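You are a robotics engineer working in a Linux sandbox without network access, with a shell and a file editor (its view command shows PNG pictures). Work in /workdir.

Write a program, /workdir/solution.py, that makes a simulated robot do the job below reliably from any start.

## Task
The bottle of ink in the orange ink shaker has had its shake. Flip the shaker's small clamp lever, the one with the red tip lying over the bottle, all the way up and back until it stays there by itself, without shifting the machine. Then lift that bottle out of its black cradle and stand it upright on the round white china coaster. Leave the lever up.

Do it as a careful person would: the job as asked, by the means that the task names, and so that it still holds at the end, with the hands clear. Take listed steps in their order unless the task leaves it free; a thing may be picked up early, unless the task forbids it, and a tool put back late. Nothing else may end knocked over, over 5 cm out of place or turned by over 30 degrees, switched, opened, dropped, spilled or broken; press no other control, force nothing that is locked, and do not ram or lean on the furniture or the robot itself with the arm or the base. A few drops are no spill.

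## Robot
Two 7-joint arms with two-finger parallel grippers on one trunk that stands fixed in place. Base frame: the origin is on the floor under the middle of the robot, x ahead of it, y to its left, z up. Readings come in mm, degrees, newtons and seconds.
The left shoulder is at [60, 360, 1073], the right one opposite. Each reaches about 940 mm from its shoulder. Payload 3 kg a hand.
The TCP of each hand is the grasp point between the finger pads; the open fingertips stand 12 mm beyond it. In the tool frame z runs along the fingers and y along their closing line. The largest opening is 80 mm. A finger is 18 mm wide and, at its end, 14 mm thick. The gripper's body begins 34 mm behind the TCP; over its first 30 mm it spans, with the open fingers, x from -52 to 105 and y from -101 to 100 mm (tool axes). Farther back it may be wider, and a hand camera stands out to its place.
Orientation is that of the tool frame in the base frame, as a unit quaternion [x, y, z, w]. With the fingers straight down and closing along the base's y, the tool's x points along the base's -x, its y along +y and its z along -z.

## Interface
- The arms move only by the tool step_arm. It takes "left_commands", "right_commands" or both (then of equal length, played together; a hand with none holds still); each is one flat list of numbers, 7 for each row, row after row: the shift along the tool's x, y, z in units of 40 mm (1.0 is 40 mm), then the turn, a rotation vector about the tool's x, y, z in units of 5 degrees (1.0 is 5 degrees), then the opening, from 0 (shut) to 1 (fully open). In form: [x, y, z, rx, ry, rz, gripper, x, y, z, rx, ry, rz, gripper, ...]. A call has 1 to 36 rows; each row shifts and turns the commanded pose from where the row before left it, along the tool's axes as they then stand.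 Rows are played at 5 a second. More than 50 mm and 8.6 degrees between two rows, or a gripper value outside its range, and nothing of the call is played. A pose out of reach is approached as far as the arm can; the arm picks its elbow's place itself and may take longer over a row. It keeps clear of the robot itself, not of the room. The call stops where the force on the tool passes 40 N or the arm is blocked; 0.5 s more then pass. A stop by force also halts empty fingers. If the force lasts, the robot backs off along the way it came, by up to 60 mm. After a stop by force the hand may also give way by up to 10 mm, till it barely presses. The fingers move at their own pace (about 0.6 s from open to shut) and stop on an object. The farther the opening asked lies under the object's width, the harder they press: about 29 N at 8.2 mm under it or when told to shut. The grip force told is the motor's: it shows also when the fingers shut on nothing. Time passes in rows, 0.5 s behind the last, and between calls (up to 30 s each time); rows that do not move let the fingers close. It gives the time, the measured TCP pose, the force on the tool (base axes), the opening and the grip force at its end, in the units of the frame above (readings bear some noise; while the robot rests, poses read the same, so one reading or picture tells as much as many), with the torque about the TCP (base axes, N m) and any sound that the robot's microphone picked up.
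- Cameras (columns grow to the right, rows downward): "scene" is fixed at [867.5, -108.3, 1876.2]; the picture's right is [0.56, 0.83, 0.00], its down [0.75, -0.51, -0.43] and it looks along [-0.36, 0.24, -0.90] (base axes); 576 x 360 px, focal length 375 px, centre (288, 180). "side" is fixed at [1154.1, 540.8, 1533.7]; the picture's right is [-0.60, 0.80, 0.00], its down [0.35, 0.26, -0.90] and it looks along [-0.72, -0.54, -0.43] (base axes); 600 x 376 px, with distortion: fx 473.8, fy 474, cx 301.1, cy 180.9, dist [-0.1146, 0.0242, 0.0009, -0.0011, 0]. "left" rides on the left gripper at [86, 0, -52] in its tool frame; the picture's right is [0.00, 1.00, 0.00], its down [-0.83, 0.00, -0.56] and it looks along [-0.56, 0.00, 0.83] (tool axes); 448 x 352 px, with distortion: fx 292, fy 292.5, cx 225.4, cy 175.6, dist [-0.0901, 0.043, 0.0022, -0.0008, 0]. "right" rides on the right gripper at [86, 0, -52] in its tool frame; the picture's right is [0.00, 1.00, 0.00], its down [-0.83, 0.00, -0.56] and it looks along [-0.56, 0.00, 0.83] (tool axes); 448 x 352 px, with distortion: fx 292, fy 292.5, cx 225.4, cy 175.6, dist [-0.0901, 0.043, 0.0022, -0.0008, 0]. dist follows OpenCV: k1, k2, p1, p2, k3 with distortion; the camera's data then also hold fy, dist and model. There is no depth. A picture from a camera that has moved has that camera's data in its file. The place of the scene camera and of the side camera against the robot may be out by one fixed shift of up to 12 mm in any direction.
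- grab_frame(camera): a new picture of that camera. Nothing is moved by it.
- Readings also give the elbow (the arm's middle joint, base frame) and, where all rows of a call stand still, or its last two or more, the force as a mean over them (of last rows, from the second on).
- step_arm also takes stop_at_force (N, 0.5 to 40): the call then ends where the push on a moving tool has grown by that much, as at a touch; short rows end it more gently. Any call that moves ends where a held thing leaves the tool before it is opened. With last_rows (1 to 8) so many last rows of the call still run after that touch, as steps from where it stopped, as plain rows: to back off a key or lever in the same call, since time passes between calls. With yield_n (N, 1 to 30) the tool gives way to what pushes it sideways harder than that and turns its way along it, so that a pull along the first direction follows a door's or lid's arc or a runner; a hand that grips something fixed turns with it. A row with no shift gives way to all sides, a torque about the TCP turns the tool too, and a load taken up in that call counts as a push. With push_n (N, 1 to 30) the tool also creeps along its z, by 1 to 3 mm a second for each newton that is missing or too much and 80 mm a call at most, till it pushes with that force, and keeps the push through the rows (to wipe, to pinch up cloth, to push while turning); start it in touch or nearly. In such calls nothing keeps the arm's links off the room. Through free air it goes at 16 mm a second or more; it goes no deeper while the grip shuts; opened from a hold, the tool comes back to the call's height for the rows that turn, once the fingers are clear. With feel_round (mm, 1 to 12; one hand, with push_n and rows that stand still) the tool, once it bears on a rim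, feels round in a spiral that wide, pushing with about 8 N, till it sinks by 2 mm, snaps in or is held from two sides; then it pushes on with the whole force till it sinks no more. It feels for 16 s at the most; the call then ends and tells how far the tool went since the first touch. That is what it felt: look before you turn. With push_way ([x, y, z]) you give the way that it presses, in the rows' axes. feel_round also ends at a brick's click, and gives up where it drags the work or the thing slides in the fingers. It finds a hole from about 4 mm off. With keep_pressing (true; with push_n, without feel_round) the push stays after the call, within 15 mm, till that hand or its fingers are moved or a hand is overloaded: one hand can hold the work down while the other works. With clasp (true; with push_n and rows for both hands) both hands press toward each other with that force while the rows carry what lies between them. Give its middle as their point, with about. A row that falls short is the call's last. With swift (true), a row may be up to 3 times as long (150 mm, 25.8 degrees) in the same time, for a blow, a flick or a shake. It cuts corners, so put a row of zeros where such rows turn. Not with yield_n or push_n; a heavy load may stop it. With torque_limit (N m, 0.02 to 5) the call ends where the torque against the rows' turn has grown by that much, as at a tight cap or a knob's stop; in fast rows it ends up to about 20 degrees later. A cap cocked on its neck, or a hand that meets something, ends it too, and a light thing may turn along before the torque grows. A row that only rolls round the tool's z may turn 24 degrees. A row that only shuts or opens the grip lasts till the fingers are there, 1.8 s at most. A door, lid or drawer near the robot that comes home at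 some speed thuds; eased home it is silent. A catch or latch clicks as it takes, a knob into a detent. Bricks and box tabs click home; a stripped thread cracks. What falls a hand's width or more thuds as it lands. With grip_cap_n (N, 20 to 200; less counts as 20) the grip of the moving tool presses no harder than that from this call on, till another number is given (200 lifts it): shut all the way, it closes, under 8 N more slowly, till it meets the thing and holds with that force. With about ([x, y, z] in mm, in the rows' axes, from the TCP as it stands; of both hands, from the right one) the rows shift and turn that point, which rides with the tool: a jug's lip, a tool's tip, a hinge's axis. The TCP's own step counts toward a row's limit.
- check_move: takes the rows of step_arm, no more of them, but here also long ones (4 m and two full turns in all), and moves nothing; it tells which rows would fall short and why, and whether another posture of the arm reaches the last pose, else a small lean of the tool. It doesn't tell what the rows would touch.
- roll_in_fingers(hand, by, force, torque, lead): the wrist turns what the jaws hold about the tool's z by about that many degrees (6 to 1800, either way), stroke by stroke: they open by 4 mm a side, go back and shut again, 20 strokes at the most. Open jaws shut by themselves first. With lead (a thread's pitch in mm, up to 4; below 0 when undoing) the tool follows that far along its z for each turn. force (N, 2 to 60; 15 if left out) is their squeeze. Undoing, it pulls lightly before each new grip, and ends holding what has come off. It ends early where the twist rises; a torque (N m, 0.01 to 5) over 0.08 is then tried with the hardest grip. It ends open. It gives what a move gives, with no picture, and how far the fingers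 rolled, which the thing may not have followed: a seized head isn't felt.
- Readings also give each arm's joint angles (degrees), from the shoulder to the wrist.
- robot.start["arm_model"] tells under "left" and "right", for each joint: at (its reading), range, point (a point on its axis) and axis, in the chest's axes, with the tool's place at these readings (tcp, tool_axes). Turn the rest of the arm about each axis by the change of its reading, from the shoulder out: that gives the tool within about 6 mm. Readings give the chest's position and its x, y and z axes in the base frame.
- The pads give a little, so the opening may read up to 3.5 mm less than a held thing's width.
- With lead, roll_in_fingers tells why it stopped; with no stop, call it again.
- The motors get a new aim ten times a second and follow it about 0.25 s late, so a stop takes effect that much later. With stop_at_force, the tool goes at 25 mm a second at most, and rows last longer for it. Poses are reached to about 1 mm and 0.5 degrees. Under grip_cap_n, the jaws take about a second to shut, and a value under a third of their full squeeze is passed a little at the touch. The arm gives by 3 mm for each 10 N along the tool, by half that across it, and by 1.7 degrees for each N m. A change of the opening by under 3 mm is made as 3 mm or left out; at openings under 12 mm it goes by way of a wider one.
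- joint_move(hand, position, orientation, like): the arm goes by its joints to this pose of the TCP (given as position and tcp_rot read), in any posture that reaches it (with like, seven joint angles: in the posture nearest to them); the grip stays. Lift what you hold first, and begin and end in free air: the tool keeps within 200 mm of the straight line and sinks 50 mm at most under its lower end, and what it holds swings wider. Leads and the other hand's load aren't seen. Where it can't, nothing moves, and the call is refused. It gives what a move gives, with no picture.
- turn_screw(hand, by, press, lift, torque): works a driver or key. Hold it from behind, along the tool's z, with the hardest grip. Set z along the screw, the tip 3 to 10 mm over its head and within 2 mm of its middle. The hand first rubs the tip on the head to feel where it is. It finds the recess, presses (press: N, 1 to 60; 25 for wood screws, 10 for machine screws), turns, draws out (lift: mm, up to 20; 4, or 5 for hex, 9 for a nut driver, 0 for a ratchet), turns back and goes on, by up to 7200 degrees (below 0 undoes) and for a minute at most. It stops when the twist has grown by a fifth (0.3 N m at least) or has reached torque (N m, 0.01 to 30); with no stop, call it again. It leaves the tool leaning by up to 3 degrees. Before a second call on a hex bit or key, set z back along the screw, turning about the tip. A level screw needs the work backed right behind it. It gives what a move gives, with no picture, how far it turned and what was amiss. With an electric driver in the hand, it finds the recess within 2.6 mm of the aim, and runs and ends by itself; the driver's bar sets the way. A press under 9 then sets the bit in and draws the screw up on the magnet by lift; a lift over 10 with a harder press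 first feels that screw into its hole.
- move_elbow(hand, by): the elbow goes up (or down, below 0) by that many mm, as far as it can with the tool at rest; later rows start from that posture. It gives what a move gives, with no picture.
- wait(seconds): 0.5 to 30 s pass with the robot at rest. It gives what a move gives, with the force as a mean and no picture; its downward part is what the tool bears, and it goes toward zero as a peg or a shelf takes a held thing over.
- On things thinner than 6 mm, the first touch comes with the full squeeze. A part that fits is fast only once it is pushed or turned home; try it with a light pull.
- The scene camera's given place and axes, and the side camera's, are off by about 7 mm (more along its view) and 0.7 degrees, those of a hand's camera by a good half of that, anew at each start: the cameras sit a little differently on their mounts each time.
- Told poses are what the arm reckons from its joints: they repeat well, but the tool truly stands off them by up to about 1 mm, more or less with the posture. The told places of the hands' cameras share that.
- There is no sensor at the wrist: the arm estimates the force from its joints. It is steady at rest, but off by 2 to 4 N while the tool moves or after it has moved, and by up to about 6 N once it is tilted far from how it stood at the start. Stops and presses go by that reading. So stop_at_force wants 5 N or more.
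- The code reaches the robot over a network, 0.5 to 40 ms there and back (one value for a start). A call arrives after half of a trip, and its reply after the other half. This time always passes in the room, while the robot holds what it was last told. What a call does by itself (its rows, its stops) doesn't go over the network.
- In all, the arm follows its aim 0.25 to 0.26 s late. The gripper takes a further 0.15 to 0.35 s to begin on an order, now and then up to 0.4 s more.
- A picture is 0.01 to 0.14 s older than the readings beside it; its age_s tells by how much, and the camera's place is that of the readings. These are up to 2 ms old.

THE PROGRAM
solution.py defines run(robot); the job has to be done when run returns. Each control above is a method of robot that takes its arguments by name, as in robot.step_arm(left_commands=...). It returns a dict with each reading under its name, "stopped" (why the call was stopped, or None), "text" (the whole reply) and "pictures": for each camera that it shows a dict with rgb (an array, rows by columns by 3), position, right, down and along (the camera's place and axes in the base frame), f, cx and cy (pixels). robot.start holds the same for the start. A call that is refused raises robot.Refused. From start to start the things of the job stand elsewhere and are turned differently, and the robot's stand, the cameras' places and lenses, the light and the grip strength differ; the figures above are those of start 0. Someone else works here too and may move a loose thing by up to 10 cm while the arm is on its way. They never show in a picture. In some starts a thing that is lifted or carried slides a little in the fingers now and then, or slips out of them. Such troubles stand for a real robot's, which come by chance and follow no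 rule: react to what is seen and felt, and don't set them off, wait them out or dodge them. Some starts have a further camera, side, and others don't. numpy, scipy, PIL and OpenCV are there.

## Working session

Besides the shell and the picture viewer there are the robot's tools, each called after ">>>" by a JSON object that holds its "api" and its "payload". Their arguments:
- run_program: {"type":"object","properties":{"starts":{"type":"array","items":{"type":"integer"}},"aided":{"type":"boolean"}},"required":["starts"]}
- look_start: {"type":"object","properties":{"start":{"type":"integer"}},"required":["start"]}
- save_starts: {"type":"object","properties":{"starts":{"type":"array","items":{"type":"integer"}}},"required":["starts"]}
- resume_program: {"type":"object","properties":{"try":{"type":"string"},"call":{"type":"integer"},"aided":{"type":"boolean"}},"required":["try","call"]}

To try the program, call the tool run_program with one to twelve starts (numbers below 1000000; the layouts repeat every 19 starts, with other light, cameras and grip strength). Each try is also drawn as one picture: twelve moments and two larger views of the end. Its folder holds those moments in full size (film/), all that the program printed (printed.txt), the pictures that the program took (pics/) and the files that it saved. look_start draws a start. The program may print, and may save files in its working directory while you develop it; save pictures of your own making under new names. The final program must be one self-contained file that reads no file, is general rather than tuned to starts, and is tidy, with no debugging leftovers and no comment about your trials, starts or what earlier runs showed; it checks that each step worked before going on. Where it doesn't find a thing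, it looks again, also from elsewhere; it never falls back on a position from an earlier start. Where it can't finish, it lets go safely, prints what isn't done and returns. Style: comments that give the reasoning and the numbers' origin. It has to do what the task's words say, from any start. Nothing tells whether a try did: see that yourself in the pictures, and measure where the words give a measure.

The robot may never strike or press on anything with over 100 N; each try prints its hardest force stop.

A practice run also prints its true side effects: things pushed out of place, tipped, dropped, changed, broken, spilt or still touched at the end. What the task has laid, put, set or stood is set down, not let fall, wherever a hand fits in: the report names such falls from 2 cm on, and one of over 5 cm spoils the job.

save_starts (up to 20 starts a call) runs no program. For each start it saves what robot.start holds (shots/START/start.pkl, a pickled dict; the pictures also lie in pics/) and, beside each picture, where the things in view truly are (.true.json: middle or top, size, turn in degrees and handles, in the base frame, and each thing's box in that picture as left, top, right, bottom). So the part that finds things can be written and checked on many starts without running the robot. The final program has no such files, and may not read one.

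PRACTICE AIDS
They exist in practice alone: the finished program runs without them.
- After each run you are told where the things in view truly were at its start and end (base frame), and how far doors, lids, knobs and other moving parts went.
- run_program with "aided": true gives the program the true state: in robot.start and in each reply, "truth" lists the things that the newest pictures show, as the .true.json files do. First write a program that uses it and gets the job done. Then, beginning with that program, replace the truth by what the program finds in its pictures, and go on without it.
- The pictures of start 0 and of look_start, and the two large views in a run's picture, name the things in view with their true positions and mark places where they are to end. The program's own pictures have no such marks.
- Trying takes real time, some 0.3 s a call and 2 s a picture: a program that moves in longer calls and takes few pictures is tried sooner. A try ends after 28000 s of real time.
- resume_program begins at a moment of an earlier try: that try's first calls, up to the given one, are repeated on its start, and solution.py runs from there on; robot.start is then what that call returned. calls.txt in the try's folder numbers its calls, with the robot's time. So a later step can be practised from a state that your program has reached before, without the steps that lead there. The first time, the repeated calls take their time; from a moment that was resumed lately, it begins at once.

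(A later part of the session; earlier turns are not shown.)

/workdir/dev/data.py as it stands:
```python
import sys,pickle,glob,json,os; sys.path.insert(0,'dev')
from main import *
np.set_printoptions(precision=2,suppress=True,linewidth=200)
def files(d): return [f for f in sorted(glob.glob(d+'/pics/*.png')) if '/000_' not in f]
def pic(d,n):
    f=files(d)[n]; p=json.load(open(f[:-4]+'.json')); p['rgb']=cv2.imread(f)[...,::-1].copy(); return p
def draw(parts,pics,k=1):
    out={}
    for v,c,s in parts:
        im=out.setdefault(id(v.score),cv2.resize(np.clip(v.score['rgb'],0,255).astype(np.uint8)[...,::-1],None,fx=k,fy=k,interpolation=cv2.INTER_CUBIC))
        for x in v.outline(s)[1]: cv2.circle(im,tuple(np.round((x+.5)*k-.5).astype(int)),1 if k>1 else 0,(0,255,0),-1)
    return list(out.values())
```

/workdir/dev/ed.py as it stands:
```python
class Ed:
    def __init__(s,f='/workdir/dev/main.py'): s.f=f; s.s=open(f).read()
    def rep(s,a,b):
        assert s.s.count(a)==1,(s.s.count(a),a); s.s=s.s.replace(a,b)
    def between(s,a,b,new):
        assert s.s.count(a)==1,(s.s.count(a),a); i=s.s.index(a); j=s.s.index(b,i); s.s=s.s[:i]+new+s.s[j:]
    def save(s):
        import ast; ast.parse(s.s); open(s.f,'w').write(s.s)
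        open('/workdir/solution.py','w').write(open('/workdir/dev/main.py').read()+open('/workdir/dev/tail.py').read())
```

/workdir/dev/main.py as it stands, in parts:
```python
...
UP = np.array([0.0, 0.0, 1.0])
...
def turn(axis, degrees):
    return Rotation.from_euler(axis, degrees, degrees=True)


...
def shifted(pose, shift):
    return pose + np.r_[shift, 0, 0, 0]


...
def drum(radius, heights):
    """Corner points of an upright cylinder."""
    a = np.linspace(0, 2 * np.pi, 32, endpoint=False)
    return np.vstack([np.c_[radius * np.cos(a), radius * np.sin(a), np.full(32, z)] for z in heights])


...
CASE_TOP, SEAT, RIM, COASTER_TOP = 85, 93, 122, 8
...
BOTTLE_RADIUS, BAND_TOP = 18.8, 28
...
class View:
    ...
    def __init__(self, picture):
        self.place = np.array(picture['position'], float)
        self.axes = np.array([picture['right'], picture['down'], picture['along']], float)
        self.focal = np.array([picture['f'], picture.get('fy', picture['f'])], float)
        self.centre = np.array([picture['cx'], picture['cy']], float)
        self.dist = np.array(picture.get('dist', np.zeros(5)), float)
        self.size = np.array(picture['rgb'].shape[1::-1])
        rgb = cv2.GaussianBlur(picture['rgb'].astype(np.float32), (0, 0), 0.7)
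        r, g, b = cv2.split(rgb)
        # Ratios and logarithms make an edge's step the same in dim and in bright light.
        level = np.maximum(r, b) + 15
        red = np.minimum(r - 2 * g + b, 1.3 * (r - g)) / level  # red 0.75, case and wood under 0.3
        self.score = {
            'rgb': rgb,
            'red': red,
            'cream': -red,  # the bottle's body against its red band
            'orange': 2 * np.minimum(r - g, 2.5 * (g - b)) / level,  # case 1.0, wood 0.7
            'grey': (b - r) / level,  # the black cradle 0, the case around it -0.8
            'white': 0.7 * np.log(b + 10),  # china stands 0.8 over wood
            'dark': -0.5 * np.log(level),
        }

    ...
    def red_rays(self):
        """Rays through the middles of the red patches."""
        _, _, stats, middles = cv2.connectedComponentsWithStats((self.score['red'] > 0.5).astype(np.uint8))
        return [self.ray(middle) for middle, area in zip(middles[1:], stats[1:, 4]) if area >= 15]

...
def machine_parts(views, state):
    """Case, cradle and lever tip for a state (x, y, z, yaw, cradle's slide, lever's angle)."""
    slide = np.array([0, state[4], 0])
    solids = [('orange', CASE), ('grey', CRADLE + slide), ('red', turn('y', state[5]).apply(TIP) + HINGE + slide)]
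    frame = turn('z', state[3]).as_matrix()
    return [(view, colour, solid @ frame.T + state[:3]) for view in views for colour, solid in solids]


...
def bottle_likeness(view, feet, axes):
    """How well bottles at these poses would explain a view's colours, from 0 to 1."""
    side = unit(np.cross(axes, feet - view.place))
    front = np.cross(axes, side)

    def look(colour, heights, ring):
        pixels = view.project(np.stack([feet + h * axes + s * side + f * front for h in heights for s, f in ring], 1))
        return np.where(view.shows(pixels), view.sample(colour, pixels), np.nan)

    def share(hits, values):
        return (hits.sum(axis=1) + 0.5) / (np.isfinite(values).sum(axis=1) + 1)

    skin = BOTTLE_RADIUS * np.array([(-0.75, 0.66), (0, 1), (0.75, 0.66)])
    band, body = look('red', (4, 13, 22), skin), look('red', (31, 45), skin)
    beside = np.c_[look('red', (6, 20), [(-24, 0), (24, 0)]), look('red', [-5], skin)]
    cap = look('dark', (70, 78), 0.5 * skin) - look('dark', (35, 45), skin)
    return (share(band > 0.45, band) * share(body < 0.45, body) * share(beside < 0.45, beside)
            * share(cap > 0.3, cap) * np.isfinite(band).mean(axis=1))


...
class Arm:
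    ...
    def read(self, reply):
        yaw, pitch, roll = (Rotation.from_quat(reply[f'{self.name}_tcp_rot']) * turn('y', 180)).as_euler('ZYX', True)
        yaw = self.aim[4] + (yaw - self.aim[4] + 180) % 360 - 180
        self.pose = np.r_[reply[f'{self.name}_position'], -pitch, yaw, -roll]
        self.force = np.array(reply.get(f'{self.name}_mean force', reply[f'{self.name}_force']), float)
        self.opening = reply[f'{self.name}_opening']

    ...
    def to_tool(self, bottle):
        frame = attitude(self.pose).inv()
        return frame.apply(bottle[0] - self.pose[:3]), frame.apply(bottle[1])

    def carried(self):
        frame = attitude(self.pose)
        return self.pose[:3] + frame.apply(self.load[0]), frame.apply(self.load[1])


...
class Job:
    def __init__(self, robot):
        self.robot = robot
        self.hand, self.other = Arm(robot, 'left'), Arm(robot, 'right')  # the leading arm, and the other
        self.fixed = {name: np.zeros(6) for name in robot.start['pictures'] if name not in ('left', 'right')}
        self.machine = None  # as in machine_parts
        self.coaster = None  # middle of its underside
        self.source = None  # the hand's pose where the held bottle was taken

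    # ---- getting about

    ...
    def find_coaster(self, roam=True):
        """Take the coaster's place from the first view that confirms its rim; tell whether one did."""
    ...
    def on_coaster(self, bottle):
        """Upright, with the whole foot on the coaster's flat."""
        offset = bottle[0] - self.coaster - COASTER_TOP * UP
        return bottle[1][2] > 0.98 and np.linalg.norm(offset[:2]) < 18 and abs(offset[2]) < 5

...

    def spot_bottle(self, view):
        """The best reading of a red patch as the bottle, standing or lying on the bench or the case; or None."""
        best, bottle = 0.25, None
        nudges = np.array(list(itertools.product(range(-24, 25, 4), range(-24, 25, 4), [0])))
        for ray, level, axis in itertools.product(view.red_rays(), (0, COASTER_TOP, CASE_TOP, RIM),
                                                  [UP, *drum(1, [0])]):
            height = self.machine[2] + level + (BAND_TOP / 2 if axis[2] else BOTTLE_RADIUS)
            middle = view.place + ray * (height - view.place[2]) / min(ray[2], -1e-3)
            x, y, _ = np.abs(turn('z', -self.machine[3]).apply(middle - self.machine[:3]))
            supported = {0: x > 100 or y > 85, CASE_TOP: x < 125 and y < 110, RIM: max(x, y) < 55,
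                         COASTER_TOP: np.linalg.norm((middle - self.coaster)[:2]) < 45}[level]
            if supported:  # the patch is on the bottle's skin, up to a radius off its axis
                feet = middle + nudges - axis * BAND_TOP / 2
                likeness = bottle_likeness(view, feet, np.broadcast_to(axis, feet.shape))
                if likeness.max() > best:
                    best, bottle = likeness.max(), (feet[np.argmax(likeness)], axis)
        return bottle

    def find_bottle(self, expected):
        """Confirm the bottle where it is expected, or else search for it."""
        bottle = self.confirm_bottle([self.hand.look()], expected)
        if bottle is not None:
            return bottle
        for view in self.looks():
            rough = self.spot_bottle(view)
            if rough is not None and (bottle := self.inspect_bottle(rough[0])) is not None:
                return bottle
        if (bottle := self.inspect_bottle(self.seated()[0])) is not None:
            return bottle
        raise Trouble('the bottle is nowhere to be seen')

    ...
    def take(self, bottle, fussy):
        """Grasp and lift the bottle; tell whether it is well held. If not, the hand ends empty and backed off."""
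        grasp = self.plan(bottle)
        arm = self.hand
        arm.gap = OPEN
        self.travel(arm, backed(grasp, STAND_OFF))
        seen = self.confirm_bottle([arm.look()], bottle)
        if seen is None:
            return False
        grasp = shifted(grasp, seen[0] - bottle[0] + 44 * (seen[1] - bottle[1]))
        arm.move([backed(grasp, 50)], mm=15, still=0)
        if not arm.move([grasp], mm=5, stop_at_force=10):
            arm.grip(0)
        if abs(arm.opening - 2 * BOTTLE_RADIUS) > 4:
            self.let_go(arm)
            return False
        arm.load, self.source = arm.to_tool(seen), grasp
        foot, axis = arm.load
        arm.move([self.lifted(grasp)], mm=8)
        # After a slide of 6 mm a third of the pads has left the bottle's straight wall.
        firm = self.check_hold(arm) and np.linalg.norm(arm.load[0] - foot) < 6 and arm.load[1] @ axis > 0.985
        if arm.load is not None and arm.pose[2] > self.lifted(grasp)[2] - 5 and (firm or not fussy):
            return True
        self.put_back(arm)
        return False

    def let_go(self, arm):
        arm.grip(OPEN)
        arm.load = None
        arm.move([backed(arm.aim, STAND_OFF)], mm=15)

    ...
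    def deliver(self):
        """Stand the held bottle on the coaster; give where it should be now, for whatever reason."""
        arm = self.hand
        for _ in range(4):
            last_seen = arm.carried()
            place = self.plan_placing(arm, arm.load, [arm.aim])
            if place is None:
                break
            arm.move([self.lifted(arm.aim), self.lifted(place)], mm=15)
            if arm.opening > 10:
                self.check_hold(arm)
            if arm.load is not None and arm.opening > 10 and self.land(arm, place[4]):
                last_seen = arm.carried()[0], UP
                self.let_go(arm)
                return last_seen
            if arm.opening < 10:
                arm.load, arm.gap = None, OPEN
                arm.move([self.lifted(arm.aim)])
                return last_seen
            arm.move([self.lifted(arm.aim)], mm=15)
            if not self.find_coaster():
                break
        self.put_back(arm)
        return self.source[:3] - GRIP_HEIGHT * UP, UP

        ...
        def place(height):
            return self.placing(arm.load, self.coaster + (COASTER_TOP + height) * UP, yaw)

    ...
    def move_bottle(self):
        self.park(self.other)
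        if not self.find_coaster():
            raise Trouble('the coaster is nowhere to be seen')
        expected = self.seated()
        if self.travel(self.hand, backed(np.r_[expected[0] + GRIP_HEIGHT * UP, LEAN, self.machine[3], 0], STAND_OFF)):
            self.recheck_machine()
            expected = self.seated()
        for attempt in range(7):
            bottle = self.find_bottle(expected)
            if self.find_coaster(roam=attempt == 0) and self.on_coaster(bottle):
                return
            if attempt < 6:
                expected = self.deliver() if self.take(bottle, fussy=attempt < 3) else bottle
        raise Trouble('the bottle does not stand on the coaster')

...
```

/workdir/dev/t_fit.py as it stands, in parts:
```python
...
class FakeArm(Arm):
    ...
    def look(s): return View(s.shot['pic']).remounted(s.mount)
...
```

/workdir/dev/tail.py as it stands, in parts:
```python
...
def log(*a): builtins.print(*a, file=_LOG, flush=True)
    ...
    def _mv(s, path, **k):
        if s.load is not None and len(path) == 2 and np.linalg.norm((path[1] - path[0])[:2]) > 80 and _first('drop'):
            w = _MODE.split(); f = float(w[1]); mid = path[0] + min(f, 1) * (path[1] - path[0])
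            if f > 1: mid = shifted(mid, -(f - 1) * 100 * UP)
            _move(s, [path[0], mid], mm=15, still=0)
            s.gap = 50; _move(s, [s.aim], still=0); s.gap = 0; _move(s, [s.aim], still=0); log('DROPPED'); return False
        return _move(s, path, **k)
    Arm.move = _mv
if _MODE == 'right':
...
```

```bash
cd /workdir && cat > /tmp/e5.py <<'EOF'
import sys; sys.path.insert(0,'dev')
from ed import Ed
e=Ed()
e.between("    def spot_bottle(self, view):","    def find_bottle(self, expected):",'''    def supports(self, level, place):
        """Whether something may rest at a place, that high over the bench."""
        x, y, _ = np.abs(turn('z', -self.machine[3]).apply(place - self.machine[:3]))
        off_coaster = np.linalg.norm((place - self.coaster)[:2])
        return {0: max(x - 100, y - 85) > 0 and off_coaster > 35 and max(x, y) < 600,
                COASTER_TOP: off_coaster < 55, CASE_TOP: x < 125 and y < 110, RIM: max(x, y) < 55}[level]

    def spot_bottle(self, view):
        """The best reading of a red patch as the bottle, standing or lying; or None."""
        tip = machine_parts([view], self.machine)[2][2].mean(axis=0)
        rays = [ray for ray in view.red_rays() if ray[2] < 0 and np.linalg.norm(np.cross(tip - view.place, ray)) > 18]
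        nudges = np.array(list(itertools.product(range(-24, 25, 4), range(-24, 25, 4), [0])))
        best, bottle = 0.25, None
        for ray, level, axis in itertools.product(rays, (0, COASTER_TOP, CASE_TOP, RIM), [UP, *drum(1, [0])]):
            height = self.machine[2] + level + (BAND_TOP / 2 if axis[2] else BOTTLE_RADIUS)
            middle = view.place + ray * (height - view.place[2]) / ray[2]
            if self.supports(level, middle):  # the patch is on the bottle's skin, up to a radius off its axis
                feet = middle + nudges - axis * BAND_TOP / 2
                likeness = bottle_likeness(view, feet, np.broadcast_to(axis, feet.shape))
                if likeness.max() > best:
                    best, bottle = likeness.max(), (feet[np.argmax(likeness)], axis)
        return bottle

''')
e.rep("band, body = look('red', (4, 13, 22), skin), look('red', (31, 45), skin)","band, body = look('red', (4, 13, 22), skin), look('grey', (33, 45), skin)")
e.rep("share(body < 0.45, body)","share(body > -0.45, body)")
e.rep("'grey': (b - r) / level,  # the black cradle 0, the case around it -0.8","'grey': (b - r) / level,  # black cradle 0, bottle -0.3, wood -0.6, case and red -0.8")
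e.save()
EOF
python3 /tmp/e5.py; python3 dev/t_spot.py runs/015_start2002:22 runs/015_start2000:12 runs/015_start2003:24 | grep -v "best 0.[01]"; cat dev/t_fit.py | head -60
```

```text
2002 77 right in view 1 best 0.44 0.1s err [ 3. -1.  3.] axis [0. 0. 1.] -> [ 1. -2.  3.] cap 0.56 band 0.31
2002 78 scene in view 1 best 0.28 0.1s err [553.  57. -27.] axis [-0.92 -0.38  0.  ] -> [559.  53. -27.] cap 0.33 band 0.05
2002 81 left in view 1 best 0.25 0.1s err [679.  20. -27.] axis [-0.38 -0.92  0.  ] -> [676.  22. -27.] cap 0.28 band 0.30
2002 85 side in view 1 best 0.31 0.1s err [-11. -17. -19.] axis [-0.56 -0.83  0.  ] -> [-11. -14. -19.] cap 0.47 band 0.12
2002 88 left in view 1 best 0.53 0.0s err [2. 1. 3.] axis [0. 0. 1.] -> [ 2. -1.  3.] cap 1.00 band 0.44
2002 93 right in view 1 best 0.44 0.1s err [3. 1. 3.] axis [0. 0. 1.] -> [2. 0. 3.] cap 1.00 band 0.36
2002 96 right in view 1 best 0.44 0.0s err [ 1. -0.  3.] axis [0. 0. 1.] -> [ 1. -1.  3.] cap 0.74 band 0.34
2002 99 left in view 1 best 0.25 0.1s err [-2. -3.  3.] axis [0. 0. 1.] -> [ 1. -1.  3.] cap 1.00 band 0.39
2002 102 left in view 1 best 0.39 0.1s err [ 108. -368.  -27.] axis [1. 0. 0.] -> [ 113. -365.  -27.] cap 0.28 band 0.15
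2002 110 right in view 1 best 0.32 0.2s err [703. 121. -27.] axis [-0.2  -0.98  0.  ] -> [694. 122. -28.] cap 0.64 band 0.20
2002 132 right in view 1 best 0.39 0.1s err [647. 118. -27.] axis [-0. -1.  0.] -> [653. 122. -27.] cap 0.62 band 0.44
2002 140 left in view 1 best 0.53 0.0s err [ 4. -5.  3.] axis [0. 0. 1.] -> [ 2. -1.  3.] cap 1.00 band 0.41
2002 146 scene in view 1 best 0.28 0.1s err [553.  56. -27.] axis [-0.92 -0.38  0.  ] -> [559.  52. -27.] cap 0.34 band 0.06
2002 147 side in view 1 best 0.31 0.1s err [-11. -17. -19.] axis [-0.56 -0.83  0.  ] -> [-11. -15. -19.] cap 0.46 band 0.12
2002 148 left in view 1 best 0.36 0.1s err [ 19.   2. -19.] axis [1. 0. 0.] -> [ 23.   1. -20.] cap 0.35 band 0.25
2000 77 right in view 1 best 0.61 0.1s err [2. 4. 1.] axis [-0. -1.  0.] -> [-0.  2.  1.] cap 0.85 band 0.38
2000 78 scene in view 1 best 0.53 0.1s err [-4. -1.  1.] axis [-0. -1.  0.] -> [-4. -0.  1.] cap 0.97 band 0.35
2000 81 left in view 1 best 0.53 0.1s err [-2. -1.  1.] axis [-0. -1.  0.] -> [-4. -1.  1.] cap 0.56 band 0.12
2000 85 side in view 1 best 0.44 0.1s err [-3.  6.  1.] axis [-0. -1.  0.] -> [-0.  5.  1.] cap 0.90 band 0.26
2000 88 left in view 1 best 0.38 0.1s err [ 8. -7.  1.] axis [-0.2  -0.98  0.  ] -> [ 2. -0.  0.] cap 0.54 band 0.10
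2000 91 left in view 1 best 0.77 0.1s err [-2.  0.  1.] axis [-0. -1.  0.] -> [-1. -3.  1.] cap 0.64 band 0.40
2000 94 left in view 1 best 0.77 0.2s err [-2. -2.  1.] axis [-0. -1.  0.] -> [-1.  1.  1.] cap 0.59 band 0.33
2000 97 left in view 1 best 0.77 0.0s err [ 1. -0.  1.] axis [-0. -1.  0.] -> [-1.  1.  1.] cap 0.93 band 0.51
2000 98 left in view 1 best 0.77 0.0s err [ 1. -0.  1.] axis [-0. -1.  0.] -> [-1.  1.  1.] cap 0.90 band 0.53
2003 92 left in view 0 best 0.32 0.0s err [ 14985. -17175.  60862.] axis [ 0.92 -0.38  0.  ] -> [ 14988. -17181.  60863.] cap 0.21 band 0.14
2003 100 right in view 0 best 0.31 0.1s err [ 15611. -16652.  60862.] axis [ 0.56 -0.83  0.  ] -> [ 15611. -16649.  60863.] cap 0.53 band 0.41
2003 132 left in view 0 best 0.36 0.0s err [ 15620. -16757.  60862.] axis [-0.2  -0.98  0.  ] -> [ 15617. -16757.  60862.] cap 0.68 band 0.17
from data import *
import main
D,M=pickle.load(open('dev/joint.pkl','rb'))
class FakeArm(Arm):
    def __init__(s,shot,m):
        s.name='left'; s.aim=np.zeros(6); s.mount=m; s.shot=shot
        s.read({'left_tcp_rot':shot['q'],'left_position':shot['p'],'left_force':[0,0,0],'left_opening':shot['opening']})
        s.load=(turn('y',145).inv().apply([0,0,-48.]),turn('y',145).inv().apply(UP))
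    def look(s): return View(s.shot['pic']).remounted(s.mount)
SH=[]
_fb=main.fit_bottle
def fb(*a,**k):
    r=_fb(*a,**k); SH.append(r[1]); return r
main.fit_bottle=fb
ds=[d for d in sorted(glob.glob('runs/00[89]_*')) if not d.endswith('start6')]
for d,m in list(zip(ds,M))+[('runs/009_start6',np.array([1.6,-1.2,1.5,.2,-.2,0]))]:
    S={s['name']:s for s in pickle.load(open(d+'/shots.pkl','rb'))}
    O=np.array(S['V1']['truth']['ink shaker clamp']['pivot'])-HINGE
    J=Job.__new__(Job); J.machine=np.r_[O,0,0,100.]; J.coaster=np.array(S['held3']['truth']['china coaster']['centre'])-(0,0,4)
    tf=lambda n: np.array(S[n]['truth']['red ink bottle']['centre'])-(0,0,41)
    o=d[5:]
    for n in ('held1','held3') if not d.endswith('t6') else ('held1',):
        a=FakeArm(S[n],m); ok=J.check_hold(a); f,ax=a.carried(); o+=' | %s %d %s t%.0f %.2f'%(n,ok,np.round(f-tf(n),1),np.degrees(np.arccos(ax[2])),max(SH[-1][1],SH[-2][1]))
    J.hand=FakeArm(S['up'],m); o+=' | lev %.1f'%J.measure_lever()
    b=J.confirm_bottle([FakeArm(S['pre'],m).look()],J.seated()); o+=' | pre %s %s'%(np.round(b[0]-tf('pre'),1),SH[-1])
    if not d.endswith('t6'):
        v=FakeArm(S['end'],m).look(); b=J.confirm_bottle([v],(tf('end')+(4,-4,1),UP)); o+=' | end %s %s'%(np.round(b[0]-tf('end'),1),SH[-1])
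        o+=' co'+' '.join('%.2f'%fit_coaster(FakeArm(S[n],m).look(),J.coaster+(5,5,0))[1] for n in ('held2','held3','down','end'))
    print(o)
```

```bash
cd /workdir && cat > /tmp/e6.py <<'EOF'
import sys; sys.path.insert(0,'dev')
from ed import Ed
e=Ed()
e.rep('''        """Whether something may rest at a place, that high over the bench."""''','''        """Whether something may rest at a place within reach, that high over the bench."""''')
e.rep("off_coaster > 35 and max(x, y) < 600,","off_coaster > 35 and np.linalg.norm(place[:2]) < 1100,")
e.rep("share(body > -0.45, body)","share(body > -0.5, body)")
e.rep("""        self.source = None  # the hand's pose where the held bottle was taken
""","""        self.source = None  # the hand's pose where the held bottle was taken
        self.set_down = False  # whether the bottle was last let go on the coaster, rather than lost
""")
e.rep("arm.load, self.source = arm.to_tool(seen), grasp","arm.load, self.source, self.set_down = arm.to_tool(seen), grasp, False")
e.rep("""                last_seen = arm.carried()[0], UP
                self.let_go(arm)
""","""                last_seen, self.set_down = (arm.carried()[0], UP), True
                self.let_go(arm)
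""")
e.rep("if self.find_coaster(roam=attempt == 0) and self.on_coaster(bottle):","if self.find_coaster(roam=attempt == 0) and self.set_down and self.on_coaster(bottle):")
s=open('dev/tail.py').read()
s=s.replace("""            w = _MODE.split(); f = float(w[1]); mid""","""            w = _MODE.split(); f = float(w[1])
            if w[0] == 'slide':
                top = s.aim.copy(); _move(s, [shifted(top, -73.5 * UP)], mm=6); s.gap = 50; _move(s, [s.aim], still=0)
                _move(s, [shifted(s.aim, f * UP)], mm=6); s.gap = 0; _move(s, [s.aim], still=0); _move(s, [top], mm=8); log('SLID')
                return _move(s, path, **k)
            mid""")
open('dev/tail.py','w').write(s)
e.save()
EOF
python3 /tmp/e6.py; python3 dev/t_fit.py | cut -c1-250
cat > dev/modes.json <<'EOF'
{"2000":"drop 0.3","2001":"drop 0.7","2002":"drop 1.0","2003":"drop 1.9","2004":"right","2005":"moved -50 -60","2006":"blind","2007":"push","2008":"load","2009":"check","2010":"mirror","2011":"slide 15","2012":"slide 28"}
EOF
```

```text
008_start1 | held1 1 [0.5 0.1 0.1] t1 0.50 | held3 1 [-0.1 -0.2 -0.7] t0 0.47 | lev 100.6 | pre [0.5 0.4 0. ] [0.86] | end [-0.3  0.3  0.2] [0.95 0.53] co1.00 0.74 0.71 0.79
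008_start2 | held1 1 [-0.8 -0.4  0. ] t0 0.50 | held3 1 [-0.3  0.3  0.2] t0 0.46 | lev 101.1 | pre [0. 0. 0.] [0.81] | end [-0.   0.4  0.6] [1.   0.47] co1.00 0.90 0.45 0.84
009_start10 | held1 1 [-0.2  0.5  0.9] t0 0.49 | held3 1 [-0.5  0.6  0.4] t0 0.47 | lev 100.4 | pre [ 0.4 -0.1  0. ] [0.81] | end [-0.3  0.3  0.5] [1.   0.47] co1.00 0.88 0.50 0.84
009_start11 | held1 1 [0.3 0.  0. ] t1 0.50 | held3 1 [0.1 0.  0.6] t0 0.50 | lev 100.4 | pre [0.2 0.2 0. ] [0.7] | end [-0.7 -0.2  0.3] [1.   0.49] co1.00 0.88 0.44 0.84
009_start13 | held1 1 [-1.1  0.   0.1] t0 0.58 | held3 1 [-0.4 -0.2  0. ] t1 0.59 | lev 99.8 | pre [ 0.6 -0.2  0.1] [0.91] | end [-0.7  0.6  0.4] [0.97 0.49] co1.00 0.95 0.50 0.84
009_start14 | held1 1 [-0.6 -0.6  1.4] t3 0.45 | held3 1 [-0.2  0.3 -0.2] t1 0.47 | lev 100.4 | pre [ 0.5 -0.1  0. ] [0.85] | end [-0.6 -0.   0.2] [0.85 0.47] co1.00 0.85 0.62 0.84
009_start15 | held1 1 [-0.1 -0.2  1.4] t3 0.45 | held3 1 [ 0.5 -0.2  0.2] t0 0.47 | lev 100.6 | pre [ 0.  -0.2 -0. ] [0.85] | end [-0.1  0.4  0.3] [0.84 0.47] co1.00 0.91 0.50 0.84
009_start16 | held1 1 [-0.8  0.2  0.6] t0 0.50 | held3 1 [-0.6 -0.4  0.3] t0 0.50 | lev 100.2 | pre [-0.4 -0.2 -0. ] [0.9] | end [-0.9  0.6  0.7] [1.   0.47] co1.00 0.89 0.40 0.84
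009_start17 | held1 1 [ 0.1 -0.   0.1] t0 0.50 | held3 1 [-0.3  0.  -0.1] t0 0.51 | lev 100.9 | pre [ 0.6 -0.1  0.1] [0.82] | end [-0.7  0.7  0.4] [1.   0.47] co1.00 0.85 0.61 0.84
009_start4 | held1 1 [ 0.1 -0.4  0.3] t1 0.45 | held3 1 [-0.5  0.5  0.4] t1 0.49 | lev 100.4 | pre [ 0.3 -0.   0. ] [0.88] | end [-0.7  0.6  0.8] [1.   0.47] co1.00 0.90 0.44 0.82
009_start5 | held1 1 [ 0.6 -0.3 -0.1] t1 0.49 | held3 1 [ 0.7  0.1 -0.3] t0 0.47 | lev 99.4 | pre [0.2 0.2 0. ] [0.72] | end [-0.4  0.3  0. ] [1.   0.47] co1.00 0.83 0.61 0.84
009_start7 | held1 1 [ 0.3 -0.2 -0.3] t0 0.50 | held3 1 [-0.3  0.6  0.3] t0 0.50 | lev 100.5 | pre [-0. -0.  0.] [0.9] | end [-0.4  0.8  0.8] [1.   0.47] co1.00 0.86 0.54 0.84
009_start9 | held1 1 [0.4 0.3 0.9] t3 0.47 | held3 1 [-0.1 -0.5 -0.2] t1 0.45 | lev 100.4 | pre [0.1 0.1 0. ] [0.82] | end [-0.7  0.1  0.3] [0.86 0.49] co1.00 0.88 0.47 0.84
009_start6 | held1 1 [-1.7 -0.6 -0.5] t2 0.40 | lev 100.0 | pre [-0.3 -0.7 -0. ] [0.86]
```

>>> {"api": "run_program", "payload": {"starts": [2001,2002,2004,2005,2006,2007,2008,2009,2010,2011,2012], "aided": true}}

```text
start 2001: the program ran to its end; ended at 227 s after 192 calls; force stops 0; side effects: settled red tipped; settled red was dropped, not set down; picture: runs/016_start2001/film.png
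truly, at the start (base frame, mm): ink shaker clamp middle [718.0, 130.0, 1065.0], turned to -2.5 degrees (shut -100.0, open 0.0); red ink bottle middle [736.0, 130.0, 1014.0], turned 90.0 degrees; china coaster middle [591.0, -107.0, 884.0], turned 65.0 degrees
truly, at the end (base frame, mm): ink shaker clamp middle [786.0, 130.0, 1120.0], turned to -100.0 degrees (shut -100.0, open 0.0); red ink bottle middle [572.0, -1.0, 899.0], turned 61.0 degrees; china coaster middle [591.0, -107.0, 884.0], turned 65.0 degrees
truly, parts that move: ink shaker clamp turns from -100 (shut) to 0 (open) degrees: -2.5 at the start, -100 to -2.5 on the way, -100 at the end; ink shaker cradle slides from -6 (shut) to 6 (open) mm: -0 at the start, -0 to 0.6 on the way, 0 at the end; ink shaker power switch turns from 0 (shut) to 90 (open) degrees: 0 at the start, 0 to 0 on the way, 0 at the end; inking bench left drawer slides from 0 (shut) to 360 (open) mm: 0 at the start, 0 to 0 on the way, 0 at the end; blue brayer roller turns from 0 (shut) to 360 (open) degrees: -0.6 at the start, -0.6 to -0.6 on the way, -0.6 at the end; red brayer roller turns from 0 (shut) to 360 (open) degrees: -0.6 at the start, -0.6 to -0.6 on the way, -0.6 at the end
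Held up: neither hand has the room and reach to bring the bottle to the coaster.
Held up: neither hand has the room and reach to bring the bottle to the coaster.
Held up: neither hand has the room and reach to bring the bottle to the coaster.
Not done: stand the bottle on the coaster; see that the lever is still up

start 2002: the program ran to its end; ended at 148 s after 114 calls; force stops 0; side effects: none; picture: runs/016_start2002/film.png
truly, at the start (base frame, mm): ink shaker clamp middle [718.0, 130.0, 1065.0], turned to -2.5 degrees (shut -100.0, open 0.0); red ink bottle middle [736.0, 130.0, 1014.0], turned 90.0 degrees; china coaster middle [633.0, -80.0, 884.0], turned 136.0 degrees; blue brayer middle [728.0, -310.0, 900.0], turned -90.0 degrees
truly, at the end (base frame, mm): ink shaker clamp middle [785.0, 130.0, 1120.0], turned to -100.0 degrees (shut -100.0, open 0.0); red ink bottle middle [633.0, -80.0, 929.0], turned 56.0 degrees; china coaster middle [633.0, -80.0, 884.0], turned 136.0 degrees
truly, parts that move: ink shaker clamp turns from -100 (shut) to 0 (open) degrees: -2.5 at the start, -100 to -2.5 on the way, -100 at the end; ink shaker cradle slides from -6 (shut) to 6 (open) mm: -0 at the start, -0.3 to -0 on the way, -0 at the end; ink shaker power switch turns from 0 (shut) to 90 (open) degrees: 0 at the start, 0 to 0 on the way, 0 at the end; inking bench left drawer slides from 0 (shut) to 360 (open) mm: 0 at the start, 0 to 0 on the way, 0 at the end; blue brayer roller turns from 0 (shut) to 360 (open) degrees: -0.6 at the start, -0.6 to -0.6 on the way, -0.6 at the end; red brayer roller turns from 0 (shut) to 360 (open) degrees: -0.6 at the start, -0.6 to -0.6 on the way, -0.6 at the end
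The lever is up and the bottle stands on the coaster.

start 2004: the program ran to its end; ended at 149 s after 109 calls; force stops 0; side effects: none; picture: runs/016_start2004/film.png
truly, at the start (base frame, mm): ink shaker clamp middle [718.0, 130.0, 1065.0], turned to -2.5 degrees (shut -100.0, open 0.0); red ink bottle middle [736.0, 130.0, 1014.0], turned 90.0 degrees; china coaster middle [660.0, -195.0, 884.0], turned 150.0 degrees
truly, at the end (base frame, mm): ink shaker clamp middle [786.0, 130.0, 1120.0], turned to -100.0 degrees (shut -100.0, open 0.0); red ink bottle middle [658.0, -195.0, 929.0], turned 105.0 degrees; china coaster middle [660.0, -195.0, 884.0], turned 150.0 degrees
truly, parts that move: ink shaker clamp turns from -100 (shut) to 0 (open) degrees: -2.5 at the start, -100 to -2.5 on the way, -100 at the end; ink shaker cradle slides from -6 (shut) to 6 (open) mm: -0 at the start, -0.1 to 0.2 on the way, 0 at the end; ink shaker power switch turns from 0 (shut) to 90 (open) degrees: 0 at the start, 0 to 0 on the way, 0 at the end; inking bench left drawer slides from 0 (shut) to 360 (open) mm: 0 at the start, 0 to 0 on the way, 0 at the end; blue brayer roller turns from 0 (shut) to 360 (open) degrees: -0.6 at the start, -0.6 to -0.6 on the way, -0.6 at the end; red brayer roller turns from 0 (shut) to 360 (open) degrees: -0.6 at the start, -0.6 to -0.6 on the way, -0.6 at the end
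The lever is up and the bottle stands on the coaster.

start 2005: the program ran to its end; ended at 10 s after 56 calls; force stops 0; side effects: none; picture: runs/016_start2005/film.png
truly, at the start (base frame, mm): ink shaker clamp middle [768.0, 130.0, 1065.0], turned to -2.5 degrees (shut -100.0, open 0.0); red ink bottle middle [786.0, 130.0, 1014.0], turned 90.0 degrees; china coaster middle [719.0, -136.0, 884.0], turned -156.0 degrees; ink shaker power switch middle [671.0, 170.0, 923.0], turned to 0.0 degrees (shut 0.0, open 90.0)
truly, at the end (base frame, mm): ink shaker clamp middle [768.0, 130.0, 1065.0], turned to -2.5 degrees (shut -100.0, open 0.0); red ink bottle middle [786.0, 130.0, 1014.0], turned 90.0 degrees; china coaster middle [719.0, -136.0, 884.0], turned -156.0 degrees; ink shaker cradle middle [799.0, 130.0, 992.0], slid to -0.0 (shut -6.0, open 6.0); ink shaker power switch middle [671.0, 170.0, 923.0], turned to 0.0 degrees (shut 0.0, open 90.0); ink shaker middle [786.0, 130.0, 922.0], turned -90.0 degrees
truly, parts that move: ink shaker clamp turns from -100 (shut) to 0 (open) degrees: -2.5 at the start, -2.5 to -2.5 on the way, -2.5 at the end; ink shaker power switch turns from 0 (shut) to 90 (open) degrees: 0 at the start, 0 to 0 on the way, 0 at the end; ink shaker cradle slides from -6 (shut) to 6 (open) mm: -0 at the start, -0 to -0 on the way, -0 at the end
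Held up: the ink shaker is too far off for the left hand.
The left hand stays where it is: the left hand cannot get clear
Held up: the ink shaker is too far off for the left hand.
The left hand stays where it is: the left hand cannot get clear
Held up: the ink shaker is too far off for the left hand.
The left hand stays where it is: the left hand cannot get clear
Not done: raise the clamp lever; stand the bottle on the coaster; see that the lever is still up

start 2006: the program ran to its end; ended at 139 s after 108 calls; force stops 0; side effects: none; picture: runs/016_start2006/film.png
truly, at the start (base frame, mm): ink shaker clamp middle [718.0, 130.0, 1065.0], turned to -2.5 degrees (shut -100.0, open 0.0); red ink bottle middle [736.0, 130.0, 1014.0], turned 90.0 degrees; china coaster middle [712.0, -58.0, 884.0], turned 179.0 degrees
truly, at the end (base frame, mm): ink shaker clamp middle [786.0, 130.0, 1120.0], turned to -100.0 degrees (shut -100.0, open 0.0); red ink bottle middle [712.0, -57.0, 929.0], turned 108.0 degrees; china coaster middle [712.0, -58.0, 884.0], turned 179.0 degrees
truly, parts that move: ink shaker clamp turns from -100 (shut) to 0 (open) degrees: -2.5 at the start, -100 to -2.5 on the way, -100 at the end; ink shaker cradle slides from -6 (shut) to 6 (open) mm: -0 at the start, -0.1 to 0.1 on the way, 0 at the end; ink shaker power switch turns from 0 (shut) to 90 (open) degrees: 0 at the start, 0 to 0 on the way, 0 at the end; inking bench left drawer slides from 0 (shut) to 360 (open) mm: 0 at the start, 0 to 0 on the way, 0 at the end; blue brayer roller turns from 0 (shut) to 360 (open) degrees: -0.6 at the start, -0.6 to -0.6 on the way, -0.6 at the end; red brayer roller turns from 0 (shut) to 360 (open) degrees: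 -0.6 at the start, -0.6 to -0.6 on the way, -0.6 at the end
The lever is up and the bottle stands on the coaster.

start 2007: the program ran to its end; ended at 177 s after 130 calls; force stops 0; side effects: none; picture: runs/016_start2007/film.png
truly, at the start (base frame, mm): ink shaker clamp middle [768.0, 180.0, 1065.0], turned to -2.5 degrees (shut -100.0, open 0.0); red ink bottle middle [786.0, 180.0, 1014.0], turned 90.0 degrees; china coaster middle [759.0, -90.0, 884.0], turned -136.0 degrees
truly, at the end (base frame, mm): ink shaker clamp middle [836.0, 180.0, 1120.0], turned to -100.0 degrees (shut -100.0, open 0.0); red ink bottle middle [758.0, -91.0, 929.0], turned 57.0 degrees; china coaster middle [759.0, -90.0, 884.0], turned -136.0 degrees
truly, parts that move: ink shaker clamp turns from -100 (shut) to 0 (open) degrees: -2.5 at the start, -100 to -2.5 on the way, -100 at the end; ink shaker cradle slides from -6 (shut) to 6 (open) mm: -0 at the start, -0.1 to 0.4 on the way, 0 at the end; ink shaker power switch turns from 0 (shut) to 90 (open) degrees: 0 at the start, 0 to 0 on the way, 0 at the end; inking bench left drawer slides from 0 (shut) to 360 (open) mm: 0 at the start, 0 to 0 on the way, 0 at the end; blue brayer roller turns from 0 (shut) to 360 (open) degrees: -0.6 at the start, -0.6 to -0.6 on the way, -0.6 at the end; red brayer roller turns from 0 (shut) to 360 (open) degrees: -0.6 at the start, -0.6 to -0.6 on the way, -0.6 at the end
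Held up: injected.
The lever is up and the bottle stands on the coaster.

start 2008: the program ran to its end; ended at 180 s after 136 calls; force stops 0; side effects: none; picture: runs/016_start2008/film.png
truly, at the start (base frame, mm): ink shaker clamp middle [718.0, 80.0, 1065.0], turned to -2.5 degrees (shut -100.0, open 0.0); red ink bottle middle [736.0, 80.0, 1014.0], turned 90.0 degrees; china coaster middle [596.0, -167.0, 884.0], turned -104.0 degrees; blue brayer middle [728.0, -361.0, 900.0], turned -90.0 degrees; blue brayer roller middle [816.0, -360.0, 902.0], turned to -0.6 degrees (shut 0.0, open 360.0); red brayer middle [728.0, -501.0, 900.0], turned -90.0 degrees
truly, at the end (base frame, mm): ink shaker clamp middle [786.0, 80.0, 1120.0], turned to -100.0 degrees (shut -100.0, open 0.0); red ink bottle middle [595.0, -168.0, 929.0], turned 46.0 degrees; china coaster middle [596.0, -167.0, 884.0], turned -104.0 degrees
truly, parts that move: ink shaker clamp turns from -100 (shut) to 0 (open) degrees: -2.5 at the start, -100 to -2.5 on the way, -100 at the end; blue brayer roller turns from 0 (shut) to 360 (open) degrees: -0.6 at the start, -0.6 to -0.6 on the way, -0.6 at the end; ink shaker cradle slides from -6 (shut) to 6 (open) mm: -0 at the start, -0 to 0.3 on the way, -0 at the end; ink shaker power switch turns from 0 (shut) to 90 (open) degrees: 0 at the start, 0 to 0 on the way, 0 at the end; inking bench left drawer slides from 0 (shut) to 360 (open) mm: 0 at the start, 0 to 0 on the way, 0 at the end; red brayer roller turns from 0 (shut) to 360 (open) degrees: -0.6 at the start, -0.6 to -0.6 on the way, -0.6 at the end
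Held up: injected.
The lever is up and the bottle stands on the coaster.

start 2009: the program ran to its end; ended at 171 s after 134 calls; force stops 0; side effects: none; picture: runs/016_start2009/film.png
truly, at the start (base frame, mm): ink shaker clamp middle [718.0, 130.0, 1065.0], turned to -2.5 degrees (shut -100.0, open 0.0); red ink bottle middle [736.0, 130.0, 1014.0], turned 90.0 degrees; china coaster middle [582.0, -114.0, 884.0], turned 169.0 degrees; ink shaker cradle middle [749.0, 130.0, 992.0], slid to -0.0 (shut -6.0, open 6.0); ink shaker power switch middle [621.0, 170.0, 923.0], turned to 0.0 degrees (shut 0.0, open 90.0)
truly, at the end (base frame, mm): ink shaker clamp middle [786.0, 130.0, 1120.0], turned to -100.0 degrees (shut -100.0, open 0.0); red ink bottle middle [579.0, -116.0, 929.0], turned 48.0 degrees; china coaster middle [582.0, -114.0, 884.0], turned 169.0 degrees
truly, parts that move: ink shaker clamp turns from -100 (shut) to 0 (open) degrees: -2.5 at the start, -100 to -2.5 on the way, -100 at the end; ink shaker cradle slides from -6 (shut) to 6 (open) mm: -0 at the start, -0.3 to -0 on the way, -0 at the end; ink shaker power switch turns from 0 (shut) to 90 (open) degrees: 0 at the start, 0 to 0 on the way, 0 at the end; inking bench left drawer slides from 0 (shut) to 360 (open) mm: 0 at the start, 0 to 0 on the way, 0 at the end; blue brayer roller turns from 0 (shut) to 360 (open) degrees: -0.6 at the start, -0.6 to -0.6 on the way, -0.6 at the end; red brayer roller turns from 0 (shut) to 360 (open) degrees: -0.6 at the start, -0.6 to -0.6 on the way, -0.6 at the end
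Held up: injected.
The lever is up and the bottle stands on the coaster.

start 2010: the program ran to its end; ended at 200 s after 170 calls; force stops 0; side effects: none; picture: runs/016_start2010/film.png
truly, at the start (base frame, mm): ink shaker clamp middle [718.0, 130.0, 1065.0], turned to -2.5 degrees (shut -100.0, open 0.0); red ink bottle middle [736.0, 130.0, 1014.0], turned 90.0 degrees; china coaster middle [651.0, -143.0, 884.0], turned -85.0 degrees
truly, at the end (base frame, mm): ink shaker clamp middle [786.0, 130.0, 1120.0], turned to -100.0 degrees (shut -100.0, open 0.0); red ink bottle middle [649.0, -144.0, 929.0], turned -160.0 degrees; china coaster middle [651.0, -144.0, 884.0], turned -86.0 degrees
truly, parts that move: ink shaker clamp turns from -100 (shut) to 0 (open) degrees: -2.5 at the start, -100 to -2.5 on the way, -100 at the end; ink shaker cradle slides from -6 (shut) to 6 (open) mm: -0 at the start, -0 to 0.1 on the way, -0 at the end; ink shaker power switch turns from 0 (shut) to 90 (open) degrees: 0 at the start, 0 to 0 on the way, 0 at the end; inking bench left drawer slides from 0 (shut) to 360 (open) mm: 0 at the start, 0 to 0 on the way, 0 at the end; blue brayer roller turns from 0 (shut) to 360 (open) degrees: -0.6 at the start, -0.6 to -0.6 on the way, -0.6 at the end; red brayer roller turns from 0 (shut) to 360 (open) degrees: -0.6 at the start, -0.6 to -0.6 on the way, -0.6 at the end
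The lever is up and the bottle stands on the coaster.

start 2011: the program ran to its end; ended at 120 s after 88 calls; force stops 0; side effects: none; picture: runs/016_start2011/film.png
truly, at the start (base frame, mm): ink shaker clamp middle [718.0, 180.0, 1065.0], turned to -2.5 degrees (shut -100.0, open 0.0); red ink bottle middle [736.0, 180.0, 1014.0], turned 90.0 degrees; china coaster middle [654.0, -37.0, 884.0], turned 22.0 degrees
truly, at the end (base frame, mm): ink shaker clamp middle [785.0, 180.0, 1120.0], turned to -100.0 degrees (shut -100.0, open 0.0); red ink bottle middle [652.0, -37.0, 929.0], turned 56.0 degrees; china coaster middle [654.0, -37.0, 884.0], turned 22.0 degrees; ink shaker power switch middle [621.0, 220.0, 923.0], turned to 0.0 degrees (shut 0.0, open 90.0)
truly, parts that move: ink shaker clamp turns from -100 (shut) to 0 (open) degrees: -2.5 at the start, -100 to -2.5 on the way, -100 at the end; ink shaker cradle slides from -6 (shut) to 6 (open) mm: -0 at the start, -0.2 to 0.2 on the way, -0 at the end; ink shaker power switch turns from 0 (shut) to 90 (open) degrees: 0 at the start, 0 to 0 on the way, 0 at the end; inking bench left drawer slides from 0 (shut) to 360 (open) mm: 0 at the start, 0 to 0 on the way, 0 at the end; blue brayer roller turns from 0 (shut) to 360 (open) degrees: -0.6 at the start, -0.6 to -0.6 on the way, -0.6 at the end; red brayer roller turns from 0 (shut) to 360 (open) degrees: -0.6 at the start, -0.6 to -0.6 on the way, -0.6 at the end
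The lever is up and the bottle stands on the coaster.

start 2012: the program ran to its end; ended at 122 s after 94 calls; force stops 0; side effects: none; picture: runs/016_start2012/film.png
truly, at the start (base frame, mm): ink shaker clamp middle [768.0, 80.0, 1065.0], turned to -2.5 degrees (shut -100.0, open 0.0); red ink bottle middle [786.0, 80.0, 1014.0], turned 90.0 degrees; china coaster middle [748.0, -78.0, 884.0], turned 104.0 degrees
truly, at the end (base frame, mm): ink shaker clamp middle [836.0, 80.0, 1120.0], turned to -100.0 degrees (shut -100.0, open 0.0); red ink bottle middle [746.0, -78.0, 929.0], turned 128.0 degrees; china coaster middle [748.0, -78.0, 884.0], turned 104.0 degrees
truly, parts that move: ink shaker clamp turns from -100 (shut) to 0 (open) degrees: -2.5 at the start, -100 to -2.5 on the way, -100 at the end; ink shaker cradle slides from -6 (shut) to 6 (open) mm: -0 at the start, -0.1 to 0.2 on the way, -0 at the end; ink shaker power switch turns from 0 (shut) to 90 (open) degrees: 0 at the start, 0 to 0 on the way, 0 at the end; inking bench left drawer slides from 0 (shut) to 360 (open) mm: 0 at the start, 0 to 0 on the way, 0 at the end; blue brayer roller turns from 0 (shut) to 360 (open) degrees: -0.6 at the start, -0.6 to -0.6 on the way, -0.6 at the end; red brayer roller turns from 0 (shut) to 360 (open) degrees: -0.6 at the start, -0.6 to -0.6 on the way, -0.6 at the end
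The lever is up and the bottle stands on the coaster.
```

```bash
cd /workdir && head -16 runs/016_start2005/log.txt | cut -c1-260; echo; grep -A40 DROPPED runs/016_start2001/log.txt | grep -v "pic " | cut -c1-250 | head -32; echo; grep -E "check |take|put_back|> plan|land|push_lever|stopped" runs/016_start2010/log.txt | cut -c1-200 | head -50
```

```text
cwd /workdir/runs/016_start2005
mode moved -50 -60
1    pic scene
2    pic side
3    pic left
4    pic right
  > spot_machine [792.67 127.52 874.16  -0.25  -0.07   3.48] 
6 t4.1 r 14 [ 429.7 -400.3 1280. ] F [ 1.4  1.4 -0. ] o 80.0 B [ 786.  130. 1014.] t0 L-2.5   
8 t8.3 l 13 [ 695.3  126.7 1280.5] F [0.1 0.  0.7] o 80.0 B [ 786.  130. 1014.] t0 L-2.5   
9    pic left
10    check left hand would fall short: row 2, 3, 4 (row 2: joint 4 at its end (1 is at the shoulder); short by 60.0 mm and 25.0 degrees; another posture of the arm reaches the last 
11    check left hand would fall short: row 2, 3, 4, 5 (row 2: joint 4 at its end (1 is at the shoulder); short by 46.0 mm and 17.0 degrees; another posture of the arm reaches the la
12    check left hand would fall short: row 2, 3, 4, 5 (row 2: joint 4 at its end (1 is at the shoulder); short by 57.0 mm and 20.0 degrees; another posture of the arm reaches the la
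13    check left hand would fall short: row 2, 3, 4, 5 (row 2: joint 4 at its end (1 is at the shoulder); short by 63.0 mm and 22.0 degrees; another posture of the arm reaches the la
14    check left hand would fall short: row 2, 3, 4 (row 2: joint 4 at its end (1 is at the shoulder); short by 64.0 mm and 16.0 degrees; another posture of the arm reaches the last 
15    check left hand would fall short: row 2, 3, 4 (row 2: joint 4 at its end (1 is at the shoulder); short by 78.0 mm and 21.0 degrees; another posture of the arm reaches the last 

DROPPED
69 t90.0 l 2 [ 635.2  -36.2 1095.2] F [ 2.  -0.   0.4] o 70.2 B [572.  -1. 899.] t90 L-100.0   
  > deliver ([ 739.86  129.05 1047.55], [-0.1   0.01  0.99]) 
  > fit_bottle (([ 739.86  129.05 1047.55], [-0.1   0.01  0.99]), [0. 0.]) 
  > spot_bottle None 
  > spot_bottle ([606.37 -19.77 898.12], [-0.83  0.56  0.  ]) 
74 t95.5 l 24 [ 428.5  399.7 1280.1] F [ 2.5  0.6 -0.9] o 70.2 B [572.  -1. 899.] t90 L-100.0   
76 t99.8 r 19 [ 534.8  -63.7 1133.4] F [1.  1.  1.1] o 0.0 B [572.  -1. 899.] t90 L-100.0   
79 t102.9 r 13 [ 562.3 -154.3 1104.4] F [0.4 1.5 0. ] o 0.0 B [572.  -1. 899.] t90 L-100.0   
  > spot_bottle ([606.33 -23.   898.12], [-0.83  0.56  0.  ]) 
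  > spot_bottle ([612.16 -23.56 898.12], [-0.83  0.56  0.  ]) 
  > fit_bottle (([608.26 -20.62 898.12], [-0.87  0.48  0.01]), [0.8  0.32]) 
  > find_bottle ([608.26 -20.62 898.12], [-0.87  0.48  0.01]) 
  > fit_coaster ([ 592.03 -107.04  879.3 ], 1.00) 
83 t107.1 r 17 [ 430.1 -400.  1279.5] F [1.4 0.2 0.9] o 0.0 B [572.  -1. 899.] t90 L-100.0   
  > spot_machine [740.29 131.94 878.97   0.02  -0.13  99.78] 
89 t111.8 l 17 [ 643.5  131.2 1285.9] F [ 2.5  0.5 -0.5] o 70.2 B [572.  -1. 899.] t90 L-100.0   
92 t115.8 l 17 [ 689.7  206.7 1140.4] F [2.2 0.6 1.2] o 70.2 B [572.  -1. 899.] t90 L-100.0   
95 t120.2 l 19 [ 627.3   82.2 1129.3] F [ 2.9  1.4 -0.7] o 70.2 B [572.  -1. 899.] t90 L-100.0   
98 t124.1 l 15 [ 637.2  154.9 1082.6] F [ 3.2 -1.2  1.2] o 70.2 B [572.  -1. 899.] t90 L-100.0   
  > survey None ([737.99 130.5  879.3   -0.19  -0.04  99.32], [ -3.75   0.93 -12.91   0.19   0.1    0.34], [0.71 0.76 1.   0.71 0.8  1.   0.22 0.47 1.   0.33 0.6  0.6 ])
101 t129.4 r 23 [ 617.2   54.5 1266.8] F [1.1 0.5 1.3] o 0.0 B [572.  -1. 899.] t90 L-100.0   
104 t132.6 r 13 [ 671.5  -23.2 1148.3] F [-0.7  0.9 -0.2] o 0.0 B [572.  -1. 899.] t90 L-100.0   
  > survey None ([737.98 130.49 879.3   -0.2   -0.04  99.33], [-0.72 -0.16  7.08  0.05  0.02  0.3 ], [0.49 0.79 0.78 0.57 0.81 0.93])
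107 t137.6 r 22 [ 429.8 -400.4 1279.7] F [0.6 0.7 0.7] o 0.0 B [572.  -1. 899.] t90 L-100.0   

7    check right hand would fall short: row 2, 3 (row 2: the arm is stretched; short by 118.0 mm and 0.0 degrees; no clear posture reaches the last pose from here)
29 t34.1 l 14 [675.  184.3 979.3] F [1.2 2.3 0.6] o 0.0 B [ 736.  130. 1014.] t0 L-2.5 stopped in row 8 (left hand): the force on the tool changed by as much as w  
  > push_lever 109.25 
  > plan_placing [ 648.42 -140.45  934.49   35.02   20.46    0.  ] 
  > plan [ 737.39  131.2  1019.55   35.      0.14    0.  ] 
  > take True 
  > plan_placing [ 647.36 -141.53  934.02   34.7    20.46    0.  ] 
74 t88.6 r 22 [ 717.2   73.4 1093. ] F [ 0.   2.8 -0.8] o 0.0 B [651.  11. 941.] t68 L-100.0 stopped in row 6 (right hand): the held thing left the tool; the commanded   
87    check right hand would fall short: row 15, 16 (row 15: joint 2, 5 at its end (1 is at the shoulder); short by 23.0 mm and 1.0 degrees; no clear posture reaches the last pose fr
  > plan_placing [ 649.16 -142.61  926.49  -70.    190.22    0.  ] 
  > plan [607.36 -66.2  899.65  19.9   -2.98   0.  ] 
  > take True 
97    check right hand would fall short: row 11, 12 (row 11: joint 5 at its end (1 is at the shoulder); short by 30.0 mm and 0.0 degrees; no clear posture reaches the last pose from 
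  > plan_placing [ 647.44 -142.95  926.74  -70.1   190.22    0.  ] 
107 t134.1 r 19 [ 644.5 -143.7  937.1] F [-0.5  2.4 -0.4] o 36.1 B [10.5  1.7 -6.1] t9 L-100.0 stopped in row 6 (right hand): the force on the tool changed by as much as   
  > land False 
115    check right hand would fall short: row 4, 5 (row 4: joint 2, 5 at its end (1 is at the shoulder); short by 22.0 mm and 1.0 degrees; no clear posture reaches the last pose from 
  > plan_placing [ 644.3  -142.35  931.84  -70.31  190.4     0.  ] 
124 t148.6 r 19 [ 644.4 -143.8  937.2] F [ 0.5  2.3 -0.7] o 36.1 B [10.6  1.8 -6.2] t9 L-100.0 stopped in row 7 (right hand): the force on the tool changed by as much as   
  > land False 
132    check right hand would fall short: row 4, 5 (row 4: joint 5 at its end (1 is at the shoulder); short by 11.0 mm and 0.0 degrees; another posture of the arm reaches the last pos
  > plan_placing [ 643.79 -142.58  932.15  -69.02  190.41    0.  ] 
141 t163.2 r 19 [ 645.3 -143.6  936.8] F [ 0.2  2.2 -0.3] o 36.1 B [10.7  1.6 -5.8] t8 L-100.0 stopped in row 8 (right hand): the force on the tool changed by as much as   
  > land False 
  > plan_placing [ 638.44 -144.94  933.69  -59.44  200.41    0.  ] 
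156 t178.0 r 19 [ 640.9 -146.3  939.7] F [ 0.4  2.3 -0.3] o 36.1 B [  9.1   3.3 -10.7] t1 L-100.0 stopped in row 9 (right hand): the force on the tool changed by as much as   
  > land True 
```

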